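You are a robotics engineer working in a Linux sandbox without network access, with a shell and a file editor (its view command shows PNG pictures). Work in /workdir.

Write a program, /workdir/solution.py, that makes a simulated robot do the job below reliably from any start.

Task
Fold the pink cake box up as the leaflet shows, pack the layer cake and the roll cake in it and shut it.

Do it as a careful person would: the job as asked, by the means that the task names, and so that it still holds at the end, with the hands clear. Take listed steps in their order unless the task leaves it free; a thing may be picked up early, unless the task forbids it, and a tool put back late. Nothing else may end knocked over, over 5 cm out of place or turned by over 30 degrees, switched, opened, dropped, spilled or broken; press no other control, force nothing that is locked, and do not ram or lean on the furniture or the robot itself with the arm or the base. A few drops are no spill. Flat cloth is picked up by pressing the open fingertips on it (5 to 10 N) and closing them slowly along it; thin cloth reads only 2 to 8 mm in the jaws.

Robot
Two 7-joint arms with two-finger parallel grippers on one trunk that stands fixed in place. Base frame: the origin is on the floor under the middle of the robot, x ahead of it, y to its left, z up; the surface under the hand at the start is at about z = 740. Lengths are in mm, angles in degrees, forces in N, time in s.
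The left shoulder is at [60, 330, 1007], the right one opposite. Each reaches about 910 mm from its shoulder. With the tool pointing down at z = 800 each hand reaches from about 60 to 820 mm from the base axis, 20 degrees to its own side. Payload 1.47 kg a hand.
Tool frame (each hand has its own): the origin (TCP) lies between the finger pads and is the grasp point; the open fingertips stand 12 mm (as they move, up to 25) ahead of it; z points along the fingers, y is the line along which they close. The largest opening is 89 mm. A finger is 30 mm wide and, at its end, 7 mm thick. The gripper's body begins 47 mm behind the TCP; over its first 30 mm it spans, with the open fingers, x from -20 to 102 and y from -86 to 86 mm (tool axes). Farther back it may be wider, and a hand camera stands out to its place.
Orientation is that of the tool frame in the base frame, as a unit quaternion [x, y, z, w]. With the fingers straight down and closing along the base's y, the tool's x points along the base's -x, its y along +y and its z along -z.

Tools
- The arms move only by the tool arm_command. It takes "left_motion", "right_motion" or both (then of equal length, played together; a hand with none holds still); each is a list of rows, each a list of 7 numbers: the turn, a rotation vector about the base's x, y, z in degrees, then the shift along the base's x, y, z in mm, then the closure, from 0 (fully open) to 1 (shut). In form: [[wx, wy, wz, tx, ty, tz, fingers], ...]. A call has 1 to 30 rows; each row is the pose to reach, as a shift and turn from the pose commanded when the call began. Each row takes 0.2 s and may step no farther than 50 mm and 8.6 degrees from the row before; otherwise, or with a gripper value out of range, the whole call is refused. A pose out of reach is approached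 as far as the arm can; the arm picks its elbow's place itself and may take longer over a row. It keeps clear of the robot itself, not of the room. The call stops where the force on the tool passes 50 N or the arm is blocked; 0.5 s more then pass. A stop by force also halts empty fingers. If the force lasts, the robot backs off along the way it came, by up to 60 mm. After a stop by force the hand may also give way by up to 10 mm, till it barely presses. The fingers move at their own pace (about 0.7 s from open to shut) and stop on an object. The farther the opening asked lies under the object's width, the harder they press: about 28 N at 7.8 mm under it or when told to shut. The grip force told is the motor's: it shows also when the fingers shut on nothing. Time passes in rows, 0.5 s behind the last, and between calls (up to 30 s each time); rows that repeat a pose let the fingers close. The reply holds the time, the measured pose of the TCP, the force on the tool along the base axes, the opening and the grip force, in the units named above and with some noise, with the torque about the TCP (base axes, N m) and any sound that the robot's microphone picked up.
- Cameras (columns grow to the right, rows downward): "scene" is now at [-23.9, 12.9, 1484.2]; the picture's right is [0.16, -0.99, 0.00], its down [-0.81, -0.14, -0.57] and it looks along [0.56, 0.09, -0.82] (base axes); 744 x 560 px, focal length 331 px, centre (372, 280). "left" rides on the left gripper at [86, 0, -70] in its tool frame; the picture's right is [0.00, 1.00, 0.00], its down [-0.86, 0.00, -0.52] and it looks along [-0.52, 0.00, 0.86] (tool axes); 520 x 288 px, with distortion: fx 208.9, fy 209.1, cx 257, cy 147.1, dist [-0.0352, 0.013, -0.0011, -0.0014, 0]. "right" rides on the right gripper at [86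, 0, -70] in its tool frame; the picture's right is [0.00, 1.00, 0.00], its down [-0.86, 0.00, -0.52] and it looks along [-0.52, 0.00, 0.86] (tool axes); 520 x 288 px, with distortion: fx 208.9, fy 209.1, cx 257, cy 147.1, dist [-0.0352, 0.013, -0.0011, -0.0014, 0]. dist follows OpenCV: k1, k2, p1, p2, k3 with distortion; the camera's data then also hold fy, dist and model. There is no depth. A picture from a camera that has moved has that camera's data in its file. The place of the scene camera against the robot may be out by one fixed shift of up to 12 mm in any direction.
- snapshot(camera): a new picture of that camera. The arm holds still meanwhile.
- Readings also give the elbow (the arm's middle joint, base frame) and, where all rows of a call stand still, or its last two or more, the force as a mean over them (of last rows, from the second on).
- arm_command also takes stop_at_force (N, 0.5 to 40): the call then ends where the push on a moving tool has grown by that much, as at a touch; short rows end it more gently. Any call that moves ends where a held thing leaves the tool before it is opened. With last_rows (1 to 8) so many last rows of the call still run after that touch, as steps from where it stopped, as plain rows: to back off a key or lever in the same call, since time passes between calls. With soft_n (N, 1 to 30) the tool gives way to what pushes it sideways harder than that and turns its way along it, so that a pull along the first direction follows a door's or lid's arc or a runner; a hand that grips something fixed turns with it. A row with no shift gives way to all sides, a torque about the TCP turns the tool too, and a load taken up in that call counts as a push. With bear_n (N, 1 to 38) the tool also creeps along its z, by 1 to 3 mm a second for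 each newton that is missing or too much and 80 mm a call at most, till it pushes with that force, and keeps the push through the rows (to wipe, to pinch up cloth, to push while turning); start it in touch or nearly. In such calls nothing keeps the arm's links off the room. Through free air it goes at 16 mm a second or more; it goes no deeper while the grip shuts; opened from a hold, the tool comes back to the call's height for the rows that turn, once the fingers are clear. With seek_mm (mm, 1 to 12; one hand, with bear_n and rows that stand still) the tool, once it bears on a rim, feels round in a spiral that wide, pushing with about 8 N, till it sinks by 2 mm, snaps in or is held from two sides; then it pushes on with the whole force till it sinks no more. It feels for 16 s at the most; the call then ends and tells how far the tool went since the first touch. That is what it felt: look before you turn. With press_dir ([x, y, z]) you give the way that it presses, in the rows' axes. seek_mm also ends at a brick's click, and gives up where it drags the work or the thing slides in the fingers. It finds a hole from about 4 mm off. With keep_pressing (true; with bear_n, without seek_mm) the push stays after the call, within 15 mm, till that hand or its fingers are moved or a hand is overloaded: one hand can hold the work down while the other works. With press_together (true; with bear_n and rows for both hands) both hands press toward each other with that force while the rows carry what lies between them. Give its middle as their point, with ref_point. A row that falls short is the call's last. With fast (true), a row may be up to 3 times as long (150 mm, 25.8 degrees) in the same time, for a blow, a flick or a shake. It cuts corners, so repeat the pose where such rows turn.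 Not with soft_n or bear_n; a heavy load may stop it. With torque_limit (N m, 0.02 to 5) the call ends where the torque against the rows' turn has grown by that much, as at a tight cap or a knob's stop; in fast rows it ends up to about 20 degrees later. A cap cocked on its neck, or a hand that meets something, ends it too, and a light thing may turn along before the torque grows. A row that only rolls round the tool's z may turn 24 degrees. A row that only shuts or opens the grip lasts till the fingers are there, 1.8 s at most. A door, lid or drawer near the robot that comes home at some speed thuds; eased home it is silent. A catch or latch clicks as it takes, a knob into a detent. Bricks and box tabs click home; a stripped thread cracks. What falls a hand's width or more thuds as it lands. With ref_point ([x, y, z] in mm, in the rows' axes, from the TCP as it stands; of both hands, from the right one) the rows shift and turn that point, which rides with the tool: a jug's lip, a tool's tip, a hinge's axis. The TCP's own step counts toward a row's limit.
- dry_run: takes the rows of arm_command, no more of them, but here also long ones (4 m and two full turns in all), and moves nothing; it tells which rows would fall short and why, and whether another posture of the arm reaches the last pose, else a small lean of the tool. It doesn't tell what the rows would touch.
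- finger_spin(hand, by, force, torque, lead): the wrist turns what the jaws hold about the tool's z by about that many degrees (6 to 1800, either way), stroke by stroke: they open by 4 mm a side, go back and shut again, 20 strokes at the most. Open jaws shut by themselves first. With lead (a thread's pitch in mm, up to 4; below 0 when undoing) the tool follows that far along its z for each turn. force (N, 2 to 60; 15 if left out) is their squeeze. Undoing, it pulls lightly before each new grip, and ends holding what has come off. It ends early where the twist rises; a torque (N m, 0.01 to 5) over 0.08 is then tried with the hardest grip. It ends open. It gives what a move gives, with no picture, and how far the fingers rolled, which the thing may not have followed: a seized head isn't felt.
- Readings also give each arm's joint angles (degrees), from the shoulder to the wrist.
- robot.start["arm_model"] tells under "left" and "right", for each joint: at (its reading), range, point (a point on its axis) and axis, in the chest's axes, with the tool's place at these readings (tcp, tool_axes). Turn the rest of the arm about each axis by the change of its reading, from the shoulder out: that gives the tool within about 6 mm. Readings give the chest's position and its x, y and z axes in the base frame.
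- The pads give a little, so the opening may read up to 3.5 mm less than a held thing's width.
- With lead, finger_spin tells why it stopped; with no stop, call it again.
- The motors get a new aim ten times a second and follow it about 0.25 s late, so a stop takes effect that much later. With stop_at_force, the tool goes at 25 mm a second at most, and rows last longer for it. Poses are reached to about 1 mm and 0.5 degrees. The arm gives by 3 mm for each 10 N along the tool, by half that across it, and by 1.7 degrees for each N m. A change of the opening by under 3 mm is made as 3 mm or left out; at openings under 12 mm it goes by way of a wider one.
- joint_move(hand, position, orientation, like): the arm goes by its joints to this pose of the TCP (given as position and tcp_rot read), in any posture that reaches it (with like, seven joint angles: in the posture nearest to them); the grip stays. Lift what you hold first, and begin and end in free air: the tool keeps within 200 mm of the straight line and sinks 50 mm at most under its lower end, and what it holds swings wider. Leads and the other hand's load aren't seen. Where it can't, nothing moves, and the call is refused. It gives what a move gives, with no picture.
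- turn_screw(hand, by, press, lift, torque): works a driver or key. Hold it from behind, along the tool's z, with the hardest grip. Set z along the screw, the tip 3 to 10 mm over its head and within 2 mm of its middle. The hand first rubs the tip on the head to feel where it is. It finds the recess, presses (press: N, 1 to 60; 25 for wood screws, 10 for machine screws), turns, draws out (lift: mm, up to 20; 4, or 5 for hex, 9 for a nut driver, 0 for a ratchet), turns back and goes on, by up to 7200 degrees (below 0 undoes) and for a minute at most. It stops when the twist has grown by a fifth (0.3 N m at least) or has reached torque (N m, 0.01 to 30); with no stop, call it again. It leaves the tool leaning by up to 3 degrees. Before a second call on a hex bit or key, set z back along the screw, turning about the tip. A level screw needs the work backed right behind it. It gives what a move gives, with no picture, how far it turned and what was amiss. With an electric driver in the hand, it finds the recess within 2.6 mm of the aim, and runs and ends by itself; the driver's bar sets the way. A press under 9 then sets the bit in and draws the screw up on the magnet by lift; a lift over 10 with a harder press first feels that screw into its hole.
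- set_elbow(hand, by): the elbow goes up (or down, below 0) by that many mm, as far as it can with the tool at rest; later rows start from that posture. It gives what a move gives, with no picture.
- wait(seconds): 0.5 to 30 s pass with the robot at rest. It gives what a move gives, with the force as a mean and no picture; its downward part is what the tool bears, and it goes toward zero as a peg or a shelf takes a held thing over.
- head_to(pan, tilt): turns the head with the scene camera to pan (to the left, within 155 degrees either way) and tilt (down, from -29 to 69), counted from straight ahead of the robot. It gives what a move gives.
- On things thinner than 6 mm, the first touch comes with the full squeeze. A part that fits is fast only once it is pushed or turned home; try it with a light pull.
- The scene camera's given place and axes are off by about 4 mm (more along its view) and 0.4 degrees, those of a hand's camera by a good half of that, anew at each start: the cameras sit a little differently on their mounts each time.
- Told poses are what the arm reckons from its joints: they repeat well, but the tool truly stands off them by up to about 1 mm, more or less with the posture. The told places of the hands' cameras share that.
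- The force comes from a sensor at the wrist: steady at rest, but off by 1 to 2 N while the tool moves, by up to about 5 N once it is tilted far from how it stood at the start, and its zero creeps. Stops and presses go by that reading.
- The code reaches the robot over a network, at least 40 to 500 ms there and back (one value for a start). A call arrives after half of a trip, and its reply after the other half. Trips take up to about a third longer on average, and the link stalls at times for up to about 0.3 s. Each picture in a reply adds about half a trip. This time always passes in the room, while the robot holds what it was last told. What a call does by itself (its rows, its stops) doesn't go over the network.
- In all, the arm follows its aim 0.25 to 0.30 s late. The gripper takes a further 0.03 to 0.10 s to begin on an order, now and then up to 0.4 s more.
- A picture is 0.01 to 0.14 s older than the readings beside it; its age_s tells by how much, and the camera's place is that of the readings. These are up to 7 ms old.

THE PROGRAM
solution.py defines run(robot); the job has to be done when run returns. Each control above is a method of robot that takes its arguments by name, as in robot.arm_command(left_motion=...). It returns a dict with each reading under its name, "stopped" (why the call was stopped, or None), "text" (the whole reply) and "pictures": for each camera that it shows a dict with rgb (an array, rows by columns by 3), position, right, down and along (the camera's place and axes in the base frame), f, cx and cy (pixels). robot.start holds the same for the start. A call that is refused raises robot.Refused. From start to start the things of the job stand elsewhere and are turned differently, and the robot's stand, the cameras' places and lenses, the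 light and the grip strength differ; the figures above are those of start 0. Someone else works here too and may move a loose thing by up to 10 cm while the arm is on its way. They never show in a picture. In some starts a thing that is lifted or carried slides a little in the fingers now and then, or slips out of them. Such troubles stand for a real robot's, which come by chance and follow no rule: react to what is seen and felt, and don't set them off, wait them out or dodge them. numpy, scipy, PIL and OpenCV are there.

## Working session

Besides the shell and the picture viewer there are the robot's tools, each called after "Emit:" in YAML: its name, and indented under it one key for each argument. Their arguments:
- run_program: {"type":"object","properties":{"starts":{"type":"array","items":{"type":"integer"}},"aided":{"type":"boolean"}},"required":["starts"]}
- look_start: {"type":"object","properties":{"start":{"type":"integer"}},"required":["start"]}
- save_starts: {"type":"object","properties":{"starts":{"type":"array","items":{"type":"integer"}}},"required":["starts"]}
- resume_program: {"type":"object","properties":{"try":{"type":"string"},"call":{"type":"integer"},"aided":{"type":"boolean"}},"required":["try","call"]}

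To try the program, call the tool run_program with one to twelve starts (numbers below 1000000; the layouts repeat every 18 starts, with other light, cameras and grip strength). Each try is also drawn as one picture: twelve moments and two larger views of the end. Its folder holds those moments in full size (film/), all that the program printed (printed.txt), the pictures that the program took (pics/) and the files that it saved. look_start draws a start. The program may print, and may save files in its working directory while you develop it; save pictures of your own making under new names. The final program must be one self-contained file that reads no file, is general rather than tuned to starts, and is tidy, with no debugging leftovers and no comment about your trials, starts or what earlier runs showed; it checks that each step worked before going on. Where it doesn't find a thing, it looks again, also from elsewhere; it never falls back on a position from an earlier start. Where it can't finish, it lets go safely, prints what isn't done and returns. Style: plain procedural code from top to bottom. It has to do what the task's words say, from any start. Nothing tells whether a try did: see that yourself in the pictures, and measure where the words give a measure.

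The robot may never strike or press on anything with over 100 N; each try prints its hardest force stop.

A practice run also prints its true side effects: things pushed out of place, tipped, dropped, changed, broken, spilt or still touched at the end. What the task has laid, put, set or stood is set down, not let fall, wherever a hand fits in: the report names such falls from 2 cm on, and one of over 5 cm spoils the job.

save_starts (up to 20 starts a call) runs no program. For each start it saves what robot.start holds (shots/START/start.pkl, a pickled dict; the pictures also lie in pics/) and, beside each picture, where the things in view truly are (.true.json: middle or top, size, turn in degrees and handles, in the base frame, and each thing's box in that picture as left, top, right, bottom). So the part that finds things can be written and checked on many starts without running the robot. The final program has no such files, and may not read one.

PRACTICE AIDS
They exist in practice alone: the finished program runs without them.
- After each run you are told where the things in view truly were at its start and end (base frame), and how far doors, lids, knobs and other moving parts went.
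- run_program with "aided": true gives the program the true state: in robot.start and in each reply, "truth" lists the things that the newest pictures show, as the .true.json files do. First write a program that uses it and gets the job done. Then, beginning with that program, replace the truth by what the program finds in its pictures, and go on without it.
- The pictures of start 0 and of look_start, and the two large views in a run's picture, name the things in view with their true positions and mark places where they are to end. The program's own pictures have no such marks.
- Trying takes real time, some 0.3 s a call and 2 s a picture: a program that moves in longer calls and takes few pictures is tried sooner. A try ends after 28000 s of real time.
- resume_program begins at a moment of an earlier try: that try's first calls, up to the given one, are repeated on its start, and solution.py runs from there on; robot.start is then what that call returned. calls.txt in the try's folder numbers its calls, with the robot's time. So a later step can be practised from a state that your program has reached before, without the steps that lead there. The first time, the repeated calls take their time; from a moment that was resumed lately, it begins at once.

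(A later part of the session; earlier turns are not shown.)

```bash
cd /workdir && ls && wc -l src/* && cat build.sh
```

```text
build.sh
chk.py
e1.py
e10.py
e11.py
e12.py
e13.py
e14.py
e15.py
e16.py
e17.py
e2.py
e3.py
e4.py
e5.py
e6.py
e7.py
e8.py
e9.py
kin.py
lib0.py
lib1.py
lib2.py
model.py
mos.py
pics
rec.py
rs.py
runs
shots
solution.py
src
start0
stub.py
tmp
vis.py
x1.py
x2.py
x3.py
xg.py
xg0.py
   92 src/a_geom.py
  193 src/b_arm.py
  104 src/c_eyes.py
  158 src/d_find.py
  103 src/dev.py
  449 src/e_steps.py
  132 src/f_run.py
 1231 total
#!/bin/bash
cd /workdir/src; cat a_geom.py b_arm.py c_eyes.py d_find.py e_steps.py f_run.py > ../solution.py
if [ -n "$1" ]; then cat dev.py >> ../solution.py; echo "USE_TRUTH = $1" >> ../solution.py; fi
if [ -n "$2" ]; then cat ../$2 >> ../solution.py; fi
cd ..; python3 -c "exec(open('solution.py').read())"
```

```bash
cd /workdir && cat src/a_geom.py src/b_arm.py
```

```text
"""Folds a roll-end cake box from its flat blank, packs two cakes in it and shuts it.

Places on the box are given in its own frame: u toward the lid, v to the left, h up from
the table, with the origin under the middle of its base. A side s is +1 (left) or -1 (right).
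"""
import re

import cv2
import numpy as np
from scipy.spatial.transform import Rotation

TABLE = 740.0
HAND = {1: 'left', -1: 'right'}
state = {}


def vec(*numbers):
    return np.array(numbers, float)


def unit(v):
    return np.asarray(v, float) / np.linalg.norm(v)


def rot(axis, degrees):
    return cv2.Rodrigues(unit(axis) * np.radians(degrees))[0]


def turn(degrees):
    return rot((0, 0, 1), degrees)


def cos_sin(degrees):
    return np.cos(np.radians(degrees)), np.sin(np.radians(degrees))


# ---------------------------------------------------------------- the blank

def both_sides(half):
    return np.vstack([half, half[::-1] * (1, -1)])


def blank_panels():
    """Name: (parent, point on the crease, crease direction, outline in the flat blank)."""
    panels = {
        'base': (None, None, None, both_sides(vec((-63.6, 95.8), (63.6, 95.8)))),
        'front': ('base', (-63.6, 0), (0, 1),
                  both_sides(vec((-63.6, 93.4), (-121.5, 93.4), (-121.5, 10), (-114, 7), (-111.5, 0)))),
        'back': ('base', (63.6, 0), (0, -1), both_sides(vec((63.6, 93.4), (121.5, 93.4)))),
        'lid': ('back', (121.5, 0), (0, -1), both_sides(vec((121.5, 87.5), (245.7, 87.5)))),
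        'tuck': ('lid', (245.7, 0), (0, -1), both_sides(vec((245.7, 84), (280, 84), (293, 77), (299, 62)))),
    }
    ear = vec((65, 93.4), (66, 150), (70, 153.5), (104, 153.5), (118, 128), (120.5, 93.4))
    wing = vec((123, 87.5), (129, 105), (143, 119), (160, 130), (176, 137.5), (224, 137.5), (242, 87.5))
    for s, side in HAND.items():
        for name, parent, v, outline in (
                ('front ear', 'front', 93.4, ear * (-1, 1)),
                ('back ear', 'back', 93.4, ear),
                ('wing', 'lid', 87.5, wing),
                ('outer', 'base', 95.8, vec((-64.5, 95.8), (-64.5, 153.8), (64.5, 153.8), (64.5, 95.8))),
                ('top', side + ' outer', 153.8, vec((-61, 153.8), (-61, 158.6), (61, 158.6), (61, 153.8))),
                ('inner', side + ' top', 158.6, vec((-61, 158.6), (-58.5, 215.5), (58.5, 215.5), (61, 158.6)))):
            panels[side + ' ' + name] = (parent, (0, s * v), (s, 0), outline * (1, s))
    return panels


PANELS = blank_panels()


def panel_frames(folds):
    """Turn and shift of each panel in the box frame, for these fold angles."""
    frames = {'base': (np.eye(3), vec(0, 0, 1))}
    for name, (parent, point, axis, _) in PANELS.items():
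        if parent and folds.get(name):
            R0, t0 = frames[parent]
            R, p = rot((*axis, 0), folds[name]), vec(*point, 0)
            frames[name] = (R0 @ R, t0 + R0 @ (p - R @ p))
        elif parent:
            frames[name] = frames[parent]
    return frames


def on_panel(name, folds, u, v):
    """Where a point of the flat blank lies once folded, and the axes of its panel."""
    R, t = panel_frames(folds)[name]
    return R @ vec(u, v, 0) + t, R


def box_faces(pose, folds):
    """The panels' outlines in the base frame, for a box at pose (x, y, yaw)."""
    B, centre = turn(pose[2]), vec(pose[0], pose[1], TABLE)
    return [PANELS[name][3] @ (B @ R)[:, :2].T + (B @ t + centre) for name, (R, t) in panel_frames(folds).items()]


# ---------------------------------------------------------------- the arms

JOINT_POINTS = vec((0, 0, 0), (0, 0, 0), (0, 0, 293), (52.5, 0, 293), (-25, 0, 635.5), (-25, 0, 635.5), (-101, 0, 732.5))
JOINT_RANGE = vec((-172, -113, -172, 0, -172, -92, -172), (172, 115, 172, 178, 172, 175, 172))


def call(control, **arguments):
    state['reading'] = getattr(state['robot'], control)(**arguments)
    return state['reading']


def reading(s, name):
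    return state['reading'][HAND[s] + '_' + name]


def measured(s):
    return vec(*reading(s, 'position')), Rotation.from_quat(reading(s, 'tcp_rot')).as_matrix()


def resync(s):
    state[s] = (*measured(s), state[s][2])


def tip_ahead(opening):
    """How far the fingertips stand ahead of the TCP."""
    return np.sqrt(55 ** 2 - (opening / 2 - 9) ** 2) - 29.84


def tips_height(s):
    return measured(s)[0][2] - tip_ahead(reading(s, 'gripper_width')) - TABLE


def holds_cake(s):
    return reading(s, 'gripper_force') > 0.7 and reading(s, 'gripper_width') > 25


def down(yaw=0, pitch=0, roll=0):
    """Tool pointing down with its x toward yaw, then pitched and rolled about its own axes."""
    return turn(yaw) @ np.diag((1., -1, -1)) @ rot((0, 1, 0), pitch) @ rot((1, 0, 0), roll)


def lean(yaw, toward_u=0, toward_v=0):
    """Tool pointing down with its x toward yaw, its body leaning by these angles."""
    slope = np.tan(np.radians((toward_u, toward_v)))
    tilt = np.degrees(np.arctan(np.hypot(*slope)))
    return rot((-slope[1], slope[0], 0), tilt) @ down(yaw) if tilt else down(yaw)


def waypoint(tip, R, opening=0, pose=None):
    """TCP pose that brings the middle of the fingertips to a place in the box frame."""
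    x, y, yaw = state['pose'] if pose is None else pose
    R = turn(yaw) @ R
    return vec(x, y, TABLE) + turn(yaw) @ vec(*tip) - R[:, 2] * tip_ahead(opening), R, opening


def rotation_between(first, second):
    return Rotation.from_matrix(second @ first.T).as_rotvec()


def rows_through(paths, mm, deg):
    """Cuts the hands' paths into rows of at most mm and deg, in step with each other."""
    rows, last = [], {s: state[s] for s in paths}
    for goals in zip(*paths.values()):
        goals = dict(zip(paths, goals))
        turns = {s: rotation_between(last[s][1], goals[s][1]) for s in paths}
        count = int(np.ceil(max(max(np.linalg.norm(goals[s][0] - last[s][0]) / mm,
                                    np.degrees(np.linalg.norm(turns[s])) / deg, 0.5) for s in paths) - 1e-6))
        for t in np.arange(1, count + 1) / count:
            rows.append({s: (last[s][0] + t * (goals[s][0] - last[s][0]),
                             Rotation.from_rotvec(t * turns[s]).as_matrix() @ last[s][1], goals[s][2]) for s in paths})
        last = goals
    return rows


def play(paths, mm=40, deg=8, hold=0, loaded=False, **options):
    """Moves the hands along {side: TCP waypoints}. True if a touch ended the move."""
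    rows = rows_through(paths, mm, deg)
    rows += rows[-1:] * hold
    while rows:
        part, rows = rows[:30], rows[30:]
        motions = {HAND[s] + '_motion': [
            [*np.degrees(rotation_between(state[s][1], row[s][1])).tolist(),
             *(row[s][0] - state[s][0]).tolist(), float(1 - row[s][2] / 89)] for row in part] for s in paths}
        stopped = call('arm_command', **motions, **options)['stopped']
        state.update(part[-1])
        if not stopped and all(np.linalg.norm(measured(s)[0] - state[s][0]) < 12 for s in paths):
            continue
        for s in paths:
            resync(s)
        if stopped and 'as much as was asked' in stopped:
            return True
        if 'left the tool' not in (stopped or '') or (loaded and not any(map(holds_cake, paths))):
            raise RuntimeError(stopped or 'a hand fell short of its pose')
        # Fingers that slide off a flap, or a soft grip that wavers, also count as a thing leaving the tool: carry on.
        rest = part[int(re.search(r'row (\d+)', stopped).group(1)) - 1:] + rows
        rows = rows_through({s: [row[s] for row in rest] for s in paths}, mm, deg)
    return False


def path(s, poses, **options):
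    """Moves one hand along (fingertips, tool axes[, opening]) poses in the box frame."""
    return play({s: [waypoint(*pose) for pose in poses]}, **options)


def shift(s, offset, opening=None, **options):
    position, R = measured(s)
    return play({s: [(position + offset, R, state[s][2] if opening is None else opening)]}, **options)


def forward(s, angles):
    """The TCP's pose and the joints' points and axes for these joint angles."""
    R, t, points, axes = np.eye(3), vec(60, 330 * s, 1007), [], []
    for i, point in enumerate(JOINT_POINTS):
        axis = vec(0, 1, 0) if i % 2 else vec(0, 0, -s)
        points.append(R @ point + t)
        axes.append(R @ axis)
        step = rot(axis, angles[i])
        t, R = R @ (point - step @ point) + t, R @ step
    return R @ vec(-101, 0, 882.3) + t, R @ np.diag((-1., -1, 1)), np.array(points), np.array(axes)


def posture(s, position, R):
    """Elbow-up joint angles for a pose, as far from the twisting joints' limits as can be."""
    found = []
    for wrist in (0, 110, -110):
        angles = vec(-s * np.degrees(np.arctan2(position[1] - 330 * s, position[0] - 60)), 10, 0, 110, 0, 60, wrist)
        for n in range(80):
            tcp, axes_now, points, axes = forward(s, angles)
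            error = np.r_[(position - tcp) / 300, rotation_between(axes_now, R)]
            J = np.vstack([np.cross(axes, tcp - points).T / 300, axes.T])
            inverse = J.T @ np.linalg.inv(J @ J.T + 1e-3 * np.eye(6))
            relax = -np.radians(angles) * vec(0, 0, 0.2, 0, 0.06, 0, 0.02) * (n < 70)
            step = inverse @ (error - J @ relax) + relax
            angles = np.clip(angles + np.degrees(step / max(1, np.abs(step).max() / 0.4)), *JOINT_RANGE)
        found.append((3e4 * np.linalg.norm(error) + np.abs(angles) @ vec(0, 0, 1, 0, 0.5, 0, 0.3), angles.tolist()))
    return min(found)[1]


def swing(s, goal):
    """Goes through free air by the joints, which also brings the arm into a good posture."""
    position, R, _ = goal
    call('joint_move', hand=HAND[s], position=position.tolist(),
         orientation=Rotation.from_matrix(R).as_quat().tolist(), like=posture(s, position, R))
    resync(s)


def park_pose(s):
    x, y, _ = state['pose']
    return waypoint((max(x - 20, 310), y + s * 250, 170), down(), 0, (0, 0, 0))


def park(*sides):
    play({s: [park_pose(s)] for s in sides})


def aside_pose(s):
    return vec(310, s * 440, 1000), down(), 0


def stand_aside():
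    """Takes both hands out of the scene camera's view of the table."""
    for s in HAND:
        if np.linalg.norm(measured(s)[0] - aside_pose(s)[0]) > 10:
            swing(s, aside_pose(s))


def press(s, u, v, R, opening, depth):
    """Feels for the card from above and then bears on it by sinking that much deeper."""
    path(s, [((u, v, 14), R, opening)])
    if not path(s, [((u, v, -6), R, opening)], stop_at_force=3):
        raise RuntimeError('nothing was felt under the fingertips')
    shift(s, vec(0, 0, -depth), mm=5)


def retreat():
    """Lets go of whatever the hands hold and takes them out of the way."""
    def back_off(s):
        resync(s)
        if state[s][0][2] < TABLE + 200:
            if reading(s, 'gripper_width') > 0.8:
                shift(s, vec(0, 0, 0), max(45, min(state[s][2] + 12, 89)), hold=4)
            shift(s, -60 * measured(s)[1][:, 2], mm=20)
            shift(s, vec(0, 0, max(0, TABLE + 240 - measured(s)[0][2])))
        shift(s, vec(0, 0, 0), 0)

    for move in (back_off, lambda s: swing(s, aside_pose(s))):
        for s in sorted(HAND, key=lambda s: -s * measured(s)[0][1]):
            try:
                move(s)
            except (RuntimeError, state['robot'].Refused) as trouble:
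                print('The', HAND[s], 'hand could not move away freely:', trouble)
```

```bash
cd /workdir && cat src/e_steps.py
```

```text
# ---------------------------------------------------------------- laying the blank out

def push_board(s, name, direction, distance):
    """Pushes a board along one of its axes with two fingertips."""
    board = state['boards'][name]
    half = np.abs(direction @ turn(board[3])[:, :2]) @ BOARD_SIZE / 2
    yaw = s * ((s * np.degrees(np.arctan2(direction[1], direction[0])) + 135) % 180 - 135)
    start = vec(*board[:2], 5) - direction * (half + 28)
    poses = [start + (0, 0, 110), start, start + direction * (12.5 + distance), start + direction * distance,
             start + direction * distance + (0, 0, 110)]
    goals = [waypoint(tip, down(yaw), 55, (0, 0, 0)) for tip in poses]
    play({s: goals[:1]})
    play({s: goals[1:]}, mm=10)


def uncover(name):
    """Pushes a board that lies on the blank off it, the shortest way, while the other hand holds the blank."""
    board, outline = state['boards'][name], placed(BLANK, state['pose'])
    s = 1 if board[1] > state['pose'][1] else -1
    directions = [turn(board[3] + quarter)[:, 0] for quarter in (0, 90, 180, 270)]
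    distance, direction = next((d, way) for d in range(4, 400, 4) for way in directions
                               if gap(outline, board + np.r_[way * d, 0], BOARD_SIZE) > 8)
    path(-s, [((0, -s * 20, 60), down(), 0)])
    press(-s, 0, -s * 20, down(), 0, 6)
    push_board(s, name, direction, distance)
    state['pushes'].append((s, name, direction, distance))
    shift(-s, vec(0, 0, 80))
    state['boards'][name] = find_cake(name)


def overhang(v):
    """How far the front wall juts over the table's edge, all across a finger at v."""
    return state['edge'] - placed(vec((-121.5, v - 8), (-121.5, v + 8)), state['pose'])[:, 0].max()


def lifting_place():
    """The v at which the front wall juts out best for a finger to get under it."""
    return min((-70, -55, -40, -25, 25, 40, 55, 70), key=lambda v: abs(overhang(v) - 24) + 0.05 * abs(abs(v) - 50))


def drag():
    """Strokes the blank toward the table's edge with light fingertips, of whose way it follows about half."""
    pose, way = state['pose'], np.clip(max(overhang(50), overhang(-50)) - 24, -70, 40)
    move = max((vec(way, aside, 0) for aside in range(-40, 41, 4)),
               key=lambda move: sum(min(room(pose + share * move), 10) for share in (0.2, 0.5, 1.2)) - 0.05 * abs(move[1]))
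    path(-1, [((70, 0, 60), down(), 89)])
    press(-1, 70, 0, down(), 89, 1.5)
    position, R, _ = state[-1]
    play({-1: [(position + 2 * move, R, 89)]}, mm=12)
    shift(-1, vec(0, 0, 50))


# ---------------------------------------------------------------- front and back

def raise_front():
    """Folds the overhanging front wall from below, far past upright because it springs back."""
    v = lifting_place()
    wrist_y = placed(vec(-270, v), state['pose'])[1]
    s, R = 1 if wrist_y < 0 else -1, down(0, 35, np.interp(wrist_y, (-190, -70, 70, 190), (-25, 0, 0, 25)))

    def under(angle, reach, depth=0):
        c, n = cos_sin(angle)
        return vec(-63.6 - reach * c, v, reach * n) + depth * R[:, 2] - 15.5 * R[:, 0], R
    path(-s, [((45, 0.6 * v, 60), lean(0, 10, -s * 10))])
    press(-s, 45, 0.6 * v, lean(0, 10, -s * 10), 0, 9)
    swing(s, waypoint((-150, v, 100), R))
    path(s, [under(0, 65, -30), under(0, 65, 18), under(0, 60, 18)], mm=20)
    path(s, [under(t, 59, 18) for t in range(5, 51, 5)] + [under(t, 43) for t in np.linspace(58, 148, 16)])
    call('wait', seconds=20)
    path(s, [under(110, 46), under(75, 50), ((-100, v, 80), R), ((-110, s * 110, 130), down())])
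    shift(-s, vec(0, 0, 100))


def front_pose(s, h, opening=0, u=-63.6):
    return vec(u, s * 35, h), down(-s * 90), opening


def pinch_front(s):
    path(s, [front_pose(s, 110, 49, -73), front_pose(s, 30, 49, -73)])
    path(s, [front_pose(s, 30, 27, -66), front_pose(s, 31)], hold=3)
    holds(s, 1, 3.5, 'the front wall')


def holds(s, least, most, what):
    if not least < reading(s, 'gripper_width') < most:
        raise RuntimeError('the %s hand does not hold %s' % (HAND[s], what))


def carry(s, pose):
    state['pose'] = pose
    path(s, [front_pose(s, 31.5)], mm=25, deg=5, hold=1, loaded=True)
    holds(s, 1, 3.5, 'the front wall')


def release_front(s):
    path(s, [front_pose(s, 30.5), front_pose(s, 31, 44, -66)], hold=2)
    path(s, [front_pose(s, 110, 44, -68)])


def move_box(pose):
    pinch_front(-1)
    carry(-1, pose)
    release_front(-1)


def behind_lid(s, angle, v=71):
    """Shut fingers reaching in from the side, under the tuck flap as lid and back wall turn up together."""
    c, n = cos_sin(angle)
    gap_under = 20 * abs(c) + 10 * n
    tip = vec(63.6 + 208 * c + gap_under * n, s * v, 208 * n - gap_under * c - np.interp(angle, (60, 100), (11, 0)))
    return tip, down(-s * np.interp(angle, (30, 70), (100, 90)), 50)


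def lift_lid(pose):
    """Tips the blank over the table's edge, so that the other hand gets under the lid and can bend it up."""
    def tipped(angle, opening=0, back=0):
        tip, R, _ = front_pose(-1, 31)
        return rot((0, -1, 0), angle) @ (tip - R[:, 2] * back), rot((0, -1, 0), angle) @ R, opening
    pinch_front(-1)
    carry(-1, pose)
    tip, R = vec(274, 58, 25), down(-102, 68)
    swing(1, waypoint(tip + (0, 60, 110), R))
    path(-1, [tipped(t) for t in (4, 8, 12, 15, 18)], hold=1, loaded=True)
    holds(-1, 1, 3.5, 'the front wall')
    path(1, [(tip + (10, 60, 50), R), (tip + (9, 45, 8), R), (tip, R)], mm=20)
    path(-1, [tipped(t) for t in (15, 13, 11.5)], hold=1)
    path(-1, [tipped(11.5, 36)], hold=2)
    path(-1, [tipped(11.5, 36, 60), ((10, -10, 85), lean(90, -20)), ((30, -10, 25), lean(90, -20))])
    path(-1, [((30, -10, -3), lean(90, -20))], mm=6)
    path(1, [behind_lid(1, t) for t in (*range(25, 97, 5), 85, 70, 55, 40, 28)]
         + [behind_lid(1, 28, 125), behind_lid(1, 50, 200)])
    shift(-1, vec(0, 0, 110))


def hold_side(s):
    """Presses a flat side wall onto the table with open fingers."""
    R = lean(s * 90, 0, s * 14)
    path(s, [((0, s * 205, 90), R, 89)])
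    press(s, 0, s * 188, R, 89, 4.5)


def raise_back():
    hold_side(-1)
    path(1, [behind_lid(1, 50, 200), behind_lid(1, 20, 130), behind_lid(1, 20)])
    path(1, [behind_lid(1, t) for t in range(25, 151, 5)])
    call('wait', seconds=25)
    path(1, [behind_lid(1, t) for t in (135, 120, 105, 90, 75, 62)] + [behind_lid(1, 62, 200)])
    shift(-1, vec(0, 0, 110))


def against(name, folds, u, v, R, half=(15.5, 10)):
    """Shut fingertips that touch the outside of a panel at this point of it."""
    point, axes = on_panel(name, folds, u, v)
    return point - axes[:, 2] * (1 + np.abs(axes[:, 2] @ R[:, :2]) @ half), R


def fold_ears(s):
    """Folds the ears of both walls right over, so that they spring back to a little inside the side's line."""
    def ear(wall, angle):
        name = '%s %s ear' % (HAND[s], wall)
        if wall == 'back':
            R, leaning, u = lean(s * 20, np.interp(angle, (0, 90), (-15, -30)), s * 52), (78, 86, 80, 70), 87.6
        else:
            R, leaning, u = lean(-s * 60, 0, s * 10), (78, 88, 84, 74), -87.6
        return against(name, {wall: np.interp(angle, (0, 30, 90, 160), leaning), name: angle}, u, s * 133.4, R)
    hold_side(-s)
    for wall, ways_in, ways_out in (('back', ((20, 70, 80), (20, 40, 28), (20, 0, 0)), ((-35, 0, 10), (-60, 20, 55))),
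                                    ('front', ((-20, 0, 75), (-20, 0, 0)), ((25, 0, 10), (25, 0, 60)))):
        tip, R = ear(wall, 0)
        path(s, [(tip + vec(*way) * (1, s, 1), R) for way in ways_in] + [ear(wall, t) for t in range(0, 171, 10)])
        call('wait', seconds=2)
        tip, R = ear(wall, 170)
        path(s, [(tip + vec(*way) * (1, s, 1), R) for way in ways_out])
    path(s, [((-60, s * 170, 110), R)])
    shift(-s, vec(0, 0, 110))


# ---------------------------------------------------------------- the side walls

def beside(s, corner, slant, opening=0):
    """Jaws across side s, slanting outward; corner is the (v, h) of the outer fingertip's pad."""
    c, n = cos_sin(slant)
    R = rot((-s, 0, 0), slant) @ lean(0, -np.interp(slant, (40, 65), (13, 0)))
    return vec(-32, s * (corner[0] - opening / 2 * c), corner[1] + opening / 2 * n), R, opening


def tipped_up(v, h, tilt):
    """Where a point gets to when the box is tipped about its far bottom edge."""
    c, n = cos_sin(tilt)
    return vec(-95.8 + (v + 95.8) * c - h * n, (v + 95.8) * n + h * c)


def under_side(s, v, h, tilt):
    return beside(s, tipped_up(v, h, tilt) + 7 * vec(*cos_sin(70)) * (1, -1), 70)


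def rolling(s, angle):
    """One finger stays outside the wall while the other takes the inner wall over its top.

    It pushes close to the two creases at first, so that the outer one of them gives way before the inner one.
    """
    reach = np.interp(angle, (50, 90, 115, 140, 155), (22, 17, 17, 36, 48))
    c, n = cos_sin(angle)
    inner = vec(np.interp(angle, (0, 90, 180), (96.8, 93, 90)) - reach * n, np.interp(angle, (0, 90, 180), (59, 60, 59)) + reach * c)
    outer = vec(97.5, min(46, inner[1]))
    across = inner - outer
    return beside(s, outer, np.degrees(np.arctan2(across[1], -across[0])), np.linalg.norm(across))


def roll_inner_wall(s):
    """Rolls the raised wall's inner half over the ears and seats its tabs. True if it then stands firm."""
    path(s, [beside(s, (98, 46), 80, opening) for opening in (0, 17, 34, 34)])
    path(s, [rolling(s, t) for t in range(15, 146, 5)])
    call('wait', seconds=10)
    path(s, [rolling(s, t) for t in (150, 155, 160)])
    path(s, [beside(s, (93.5, 13), 0)], hold=4)
    path(s, [beside(s, (98, 14), 0, 10)], hold=5)
    path(s, [beside(s, (105, 16), 0, 24)], hold=3)
    path(s, [beside(s, (105, 72), 0, 24), beside(s, (93, 72), 0)], hold=2)
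    unloaded = reading(s, 'force')[2]
    path(s, [beside(s, (93, 64), 0), beside(s, (93, 57.5), 0)], mm=4, hold=8)
    firm = reading(s, 'force')[2] > unloaded + 5
    path(s, [beside(s, (93, 110), 0), beside(s, (200, 130), 0)])
    return firm


def fold_side(s):
    """Raises a side wall and rolls it over the ears.

    The other hand holds the far side, by its ears or by its finished wall, and tips the box
    so that the fingers get under the flat wall.
    """
    walled, side = -s in state['walled'], HAND[s]

    def clamp(h, opening=0, tilt=0, v=93.4):
        v, h = tipped_up(-v, h + (22.2 if walled else 2.2), tilt)
        return vec(4, s * v, h), rot((s, 0, 0), tilt) @ lean(s * 180, -8), opening

    def outside(angle, reach, tilt=0):
        c, n = cos_sin(angle)
        return under_side(s, 95.8 + reach * c + n, 1 + reach * n - c, tilt)
    tip, R, opening = clamp(4, 36, v=94)
    way_in = [(tip + (-70, -s * 20, 120), down(s * 90), opening)] + [
        (tip + offset, R, opening) for offset in ((-40, 0, 100), (-8, 0, 60), (0, 0, 4))]
    aside = ((0, s * 230, 165), down(-s * 45, 30))
    path(-s, way_in)
    if not walled:
        path(-s, [(tip - (0, 0, 4), R, opening)], mm=3)
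        path(s, [aside, behind_lid(s, 58, 200)] + [behind_lid(s, t) for t in (58, 65, 75, 85, 89, 92)])
    path(-s, [clamp(1.5, 26), clamp(2.5, 16), clamp(3)], hold=3)
    holds(-s, *((5, 8) if walled else (1, 3.5)), 'the far side')
    if not walled:
        path(s, [behind_lid(s, 80), behind_lid(s, 70), behind_lid(s, 70, 200), aside])

    path(s, [beside(s, (250, 120), 50), under_side(s, 240, -18, 12)])
    path(-s, [clamp(3.5, 0, 12)], mm=10, deg=3, hold=1, loaded=True)
    path(s, [under_side(s, v, h, 12) for v, h in ((203, -14), (200, 0), (192, 24), (176, 42), (155, 48))], mm=15)
    stages = ((45, 62, 9), (55, 52, 5), (65, 48, 2), (72, 47, 0), (80, 47, 0), (90, 47, 0))
    play({-s: [waypoint(*clamp(3.5 if tilt else 2.5, 0, tilt)) for _, _, tilt in stages],
          s: [waypoint(*outside(*stage)) for stage in stages]}, mm=6, deg=2)
    state['folds'].update({side + ' outer': 50, side + ' top': 40, side + ' inner': 55})
    for again in (False, True, True):
        if again:
            path(s, [beside(s, (200, 90), 50)] + [outside(t, 47) for t in (25, 45, 60, 72, 80, 90)], mm=15)
        if roll_inner_wall(s):
            state['walled'].add(s)
            break
    path(-s, [clamp(8, 40, v=94)], hold=2)
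    path(-s, way_in[2::-1])


# ---------------------------------------------------------------- the lid's flaps

def fold_tuck():
    """Creases the tuck flap only a little past square: its spring is what keeps the lid shut."""
    def grip(angle, opening=0, out=0):
        point, axes = on_panel('tuck', {'back': 90, 'tuck': angle}, 272.7, -66)
        z = unit(vec(0, 1, 0) - 0.2 * axes[:, 0])
        x = unit(z * (axes[:, 0] @ z) - axes[:, 0])
        return point - z * out, np.column_stack([x, np.cross(z, x), z]), opening
    pinch_front(1)
    path(-1, [((20, -220, 220), lean(0, 0, -70), 44), grip(0, 44, 130), grip(0, 44, 60), grip(0, 44)])
    path(-1, [grip(0)], hold=3)
    holds(-1, 1, 3.5, 'the tuck flap')
    path(-1, [grip(t) for t in (*range(5, 101, 5), *range(95, 59, -5))])
    path(-1, [grip(60, 36)], hold=2)
    path(-1, [grip(60, 36, 110), ((40, -220, 190), lean(0, 0, -60))])
    release_front(1)


def fold_wing(s):
    """Folds a wing of the lid right over, so that it springs back to square."""
    name = HAND[s] + ' wing'

    def wing(angle):
        folds = {'back': np.interp(angle, (60, 160), (90, 86.5)), 'lid': np.interp(angle, (0, 20, 90, 160), (0, 8, 0, -6)), name: angle}
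        return against(name, folds, 163, s * 119.5, lean(s * 20, np.interp(angle, (0, 90), (0, -30)), s * 52))
    pinch_front(-s)
    tip, R = wing(0)
    path(s, [(tip + (20, s * 80, 40), R), (tip + (20, 0, 0), R)] + [wing(t) for t in range(0, 171, 10)])
    call('wait', seconds=10)
    tip, R = wing(170)
    path(s, [(tip + (-35, 0, 0), R), (tip + (-65, s * 15, 5), R), ((-30, s * 200, 140), R)])
    release_front(-s)


# ---------------------------------------------------------------- the cakes

GRIP_OPENING = {'layer cake': 35.3, 'roll cake': 36}
TIPS_ABOVE_FOOT = {'layer cake': 9, 'roll cake': 13}


def grasp(s, name, place):
    """Comes down on a cake, looking again on the way, and grips it too gently to dent it."""
    def over(height, opening):
        return waypoint((*place[:2], height), down(s * ((s * place[3] + 135) % 180 - 135)), opening, (0, 0, 0))
    height = 135
    for _ in range(6):
        play({s: [over(height, 70)]}, hold=2)
        seen = cake_in(photograph(HAND[s]), name, place, (130, 130), 3)
        if seen is None:
            raise RuntimeError('the hand camera does not show the ' + name)
        steady, place = np.linalg.norm(seen[:2] - place[:2]) < 7, seen
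        if steady and height == 66:
            break
        height = 66 if steady or height == 135 else 135
    else:
        raise RuntimeError('the %s does not stay in place' % name)
    play({s: [over(56, 64)]})
    play({s: [over(20, 64), over(3, 64)]}, mm=6, stop_at_force=2.5)
    if tips_height(s) > BOARD_HEIGHT + 12:
        raise RuntimeError('the fingers came down on top of the ' + name)
    foot, opening = BOARD_HEIGHT if tips_height(s) > 6 else 0, GRIP_OPENING[name]
    for _ in range(3):
        play({s: [over(foot + TIPS_ABOVE_FOOT[name], 47)]}, hold=3)
        play({s: [over(foot + TIPS_ABOVE_FOOT[name] + 0.5, opening)]}, hold=4)
        if reading(s, 'gripper_force') > 1.9:
            return
        opening -= 2
    raise RuntimeError('the fingers do not feel the ' + name)


def hold_offset(s, name):
    """How far the held cake lies off the fingers' middle, along the tool's x."""
    position, R = measured(s)
    guess = vec(*position[:2], TABLE + tips_height(s) - TIPS_ABOVE_FOOT[name], np.degrees(np.arctan2(R[1, 0], R[0, 0])))
    seen = cake_in(photograph(HAND[s]), name, guess, (40, 40))
    if not holds_cake(s):
        raise RuntimeError('the %s is not in the fingers' % name)
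    return 0 if seen is None else (seen[:3] - position) @ R[:, 0]


def stow(s, name, u):
    """Takes a lifted cake round the lid's wing, lowers it into the box and lets go."""
    R, floor = down(-s * 90), 2.5 + TIPS_ABOVE_FOOT[name]

    def carry_by(*stops, **options):
        return path(s, [((u, v, floor + up), R, state[s][2]) for u, v, up in stops], loaded=True, **options)
    u_now, v_now = in_box_frame(measured(s)[0])
    carry_by((u_now, s * max(abs(v_now), 215), 40), (-60, s * 215, 40), mm=25, deg=7, hold=1)
    pose, _, filled = box_in(photograph('scene'), {})
    if filled < WELL_SEEN:
        raise RuntimeError('the box is not to be seen')
    state['pose'], v = pose, s * hold_offset(s, name)
    carry_by((-66, s * 200, 82), (-66, v, 82), (-26, v, 80), (-22, v, 64), mm=22, hold=1)
    carry_by((u - 2, v, 40), (u, v, 20), (u, v, 0), mm=15, stop_at_force=5)
    if tips_height(s) > floor + 10:
        raise RuntimeError('something is in the way of the ' + name)
    shift(s, vec(0, 0, 0), 44, hold=3)
    path(s, [((u, v, 46), R, 44)], mm=12)
    path(s, [((-24, v, 70), R, 44), ((-66, v, 100), R), ((-66, s * 150, 130), R)])


def pack(name, u):
    """Sets a cake down across the box, or else back where it was."""
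    place = find_cake(name)
    s = 1 if place[1] > state['pose'][1] else -1
    grasp(s, name, place)
    home, R, opening = state[s]
    try:
        shift(s, vec(0, 0, 30), mm=10, loaded=True)
        stow(s, name, u)
    except RuntimeError:
        if holds_cake(s):
            u_now, v_now = in_box_frame(measured(s)[0])
            way_out = ((u_now - 6, v_now), (-66, v_now), (-66, s * 215)) if abs(v_now) < 200 else ()
            path(s, [((*stop, 96), down(-s * 90), opening) for stop in way_out], mm=22, loaded=True)
            play({s: [(home + (0, 0, up), R, opening) for up in (40, 20, 0)]}, mm=20, hold=1, loaded=True)
        raise


def push_cake_back(name):
    """Pushes a cake to the back of the box, where the lid leaves the hand no room to set it down.

    The right hand bears on a side wall meanwhile. The left fingers feel their way down past the front wall.
    """
    v, R = in_box_frame(state['packed'][name])[1], down(90)
    path(-1, [beside(-1, (200, 130), 50), beside(-1, (85, 76), 62)])
    if not path(-1, [beside(-1, (85, 52), 62)], stop_at_force=3):
        raise RuntimeError('the side wall was not felt')
    shift(-1, vec(0, 0, -2))
    path(1, [((-66, 150, 120), R), ((-66, v, 100), R), ((-42, v, 70), R), ((-42, v, 52), R)], mm=25)
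    if all(path(1, [((u, v, 47), R), ((u, v, 27), R)], stop_at_force=4) for u in range(-50, -37, 3)):
        raise RuntimeError('there is no room for the fingers before the ' + name)
    path(1, [((-34, v, 27), R), ((14, v, 24), lean(90, -14)), ((4, v, 27), lean(90, -14))], mm=8)
    path(1, [((-24, v, 70), R), ((-66, v, 100), R), ((-66, 150, 130), R)])
    path(-1, [beside(-1, (90, 80), 62), beside(-1, (200, 130), 50)])


# ---------------------------------------------------------------- shutting

def tuck_in(s):
    """One hand swings the tuck flap in past the front wall while the other rolls the lid down."""
    R = lean(-s * 90, -55)

    def on_tuck(lid, tuck, reach=36):
        return against('tuck', {'back': 90, 'lid': lid, 'tuck': tuck}, 245.7 + reach, 0, R, (15.5, 7))

    def on_lid(lid, back=0):
        """The fingers stand behind the hinge and stop the box from sliding; their knuckle holds the lid."""
        c, n = cos_sin(lid - 32)
        return vec(64.6 + back + 18 * n + 11 * c, 0, 59.5 - 18 * c + 11 * n), lean(s * 90, 32 - lid)
    swing(s, waypoint((-140, 0, 230), R))
    path(s, [((-140, 0, 70), R), ((-110, 0, 40), R), ((-73, 0, 32), R)], mm=30)
    path(-s, [((130, -s * 190, 110), down(s * 90)), ((130, -s * 120, 50), down(s * 90)), on_lid(32, 54)])
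    path(-s, [on_lid(t) for t in (32, 40, 48, 55)], mm=8, deg=3)
    path(s, [((-135, 0, 60), R), ((-135, 0, 160), R), on_tuck(55, 0)])
    path(s, [on_tuck(55, t) for t in range(20, 115, 4)], mm=4)
    stages = ((60, 114), (64, 114), (68, 112, 30), (72, 104, 22), (76, 60, 22))
    play({-s: [waypoint(*on_lid(stage[0])) for stage in stages], s: [waypoint(*on_tuck(*stage)) for stage in stages]}, mm=3, deg=1.5)
    path(s, [((-135, 0, 60), R)])
    path(-s, [on_lid(84)], deg=2)
    shift(-s, vec(0, 0, 50))
    path(-s, [((60, -s * 60, 170), down(s * 90))])
    path(s, [((-140, 0, 230), R)])
    swing(s, park_pose(s))


def shut_lid():
    """Tucks the flap in unless it is in, then holds the lid home for a while so that its crease sets."""
    s = 1 if state['pose'][1] < 0 else -1
    if not folded('lid', 66):
        tuck_in(s)
    path(-s, [((-45, 0, 150), down(s * 90)), ((-45, 0, 85), down(s * 90))])
    path(-s, [((-45, 0, 56), down(s * 90))], mm=3, stop_at_force=10)
    call('wait', seconds=10)
    shift(-s, vec(0, 0, 110))
```

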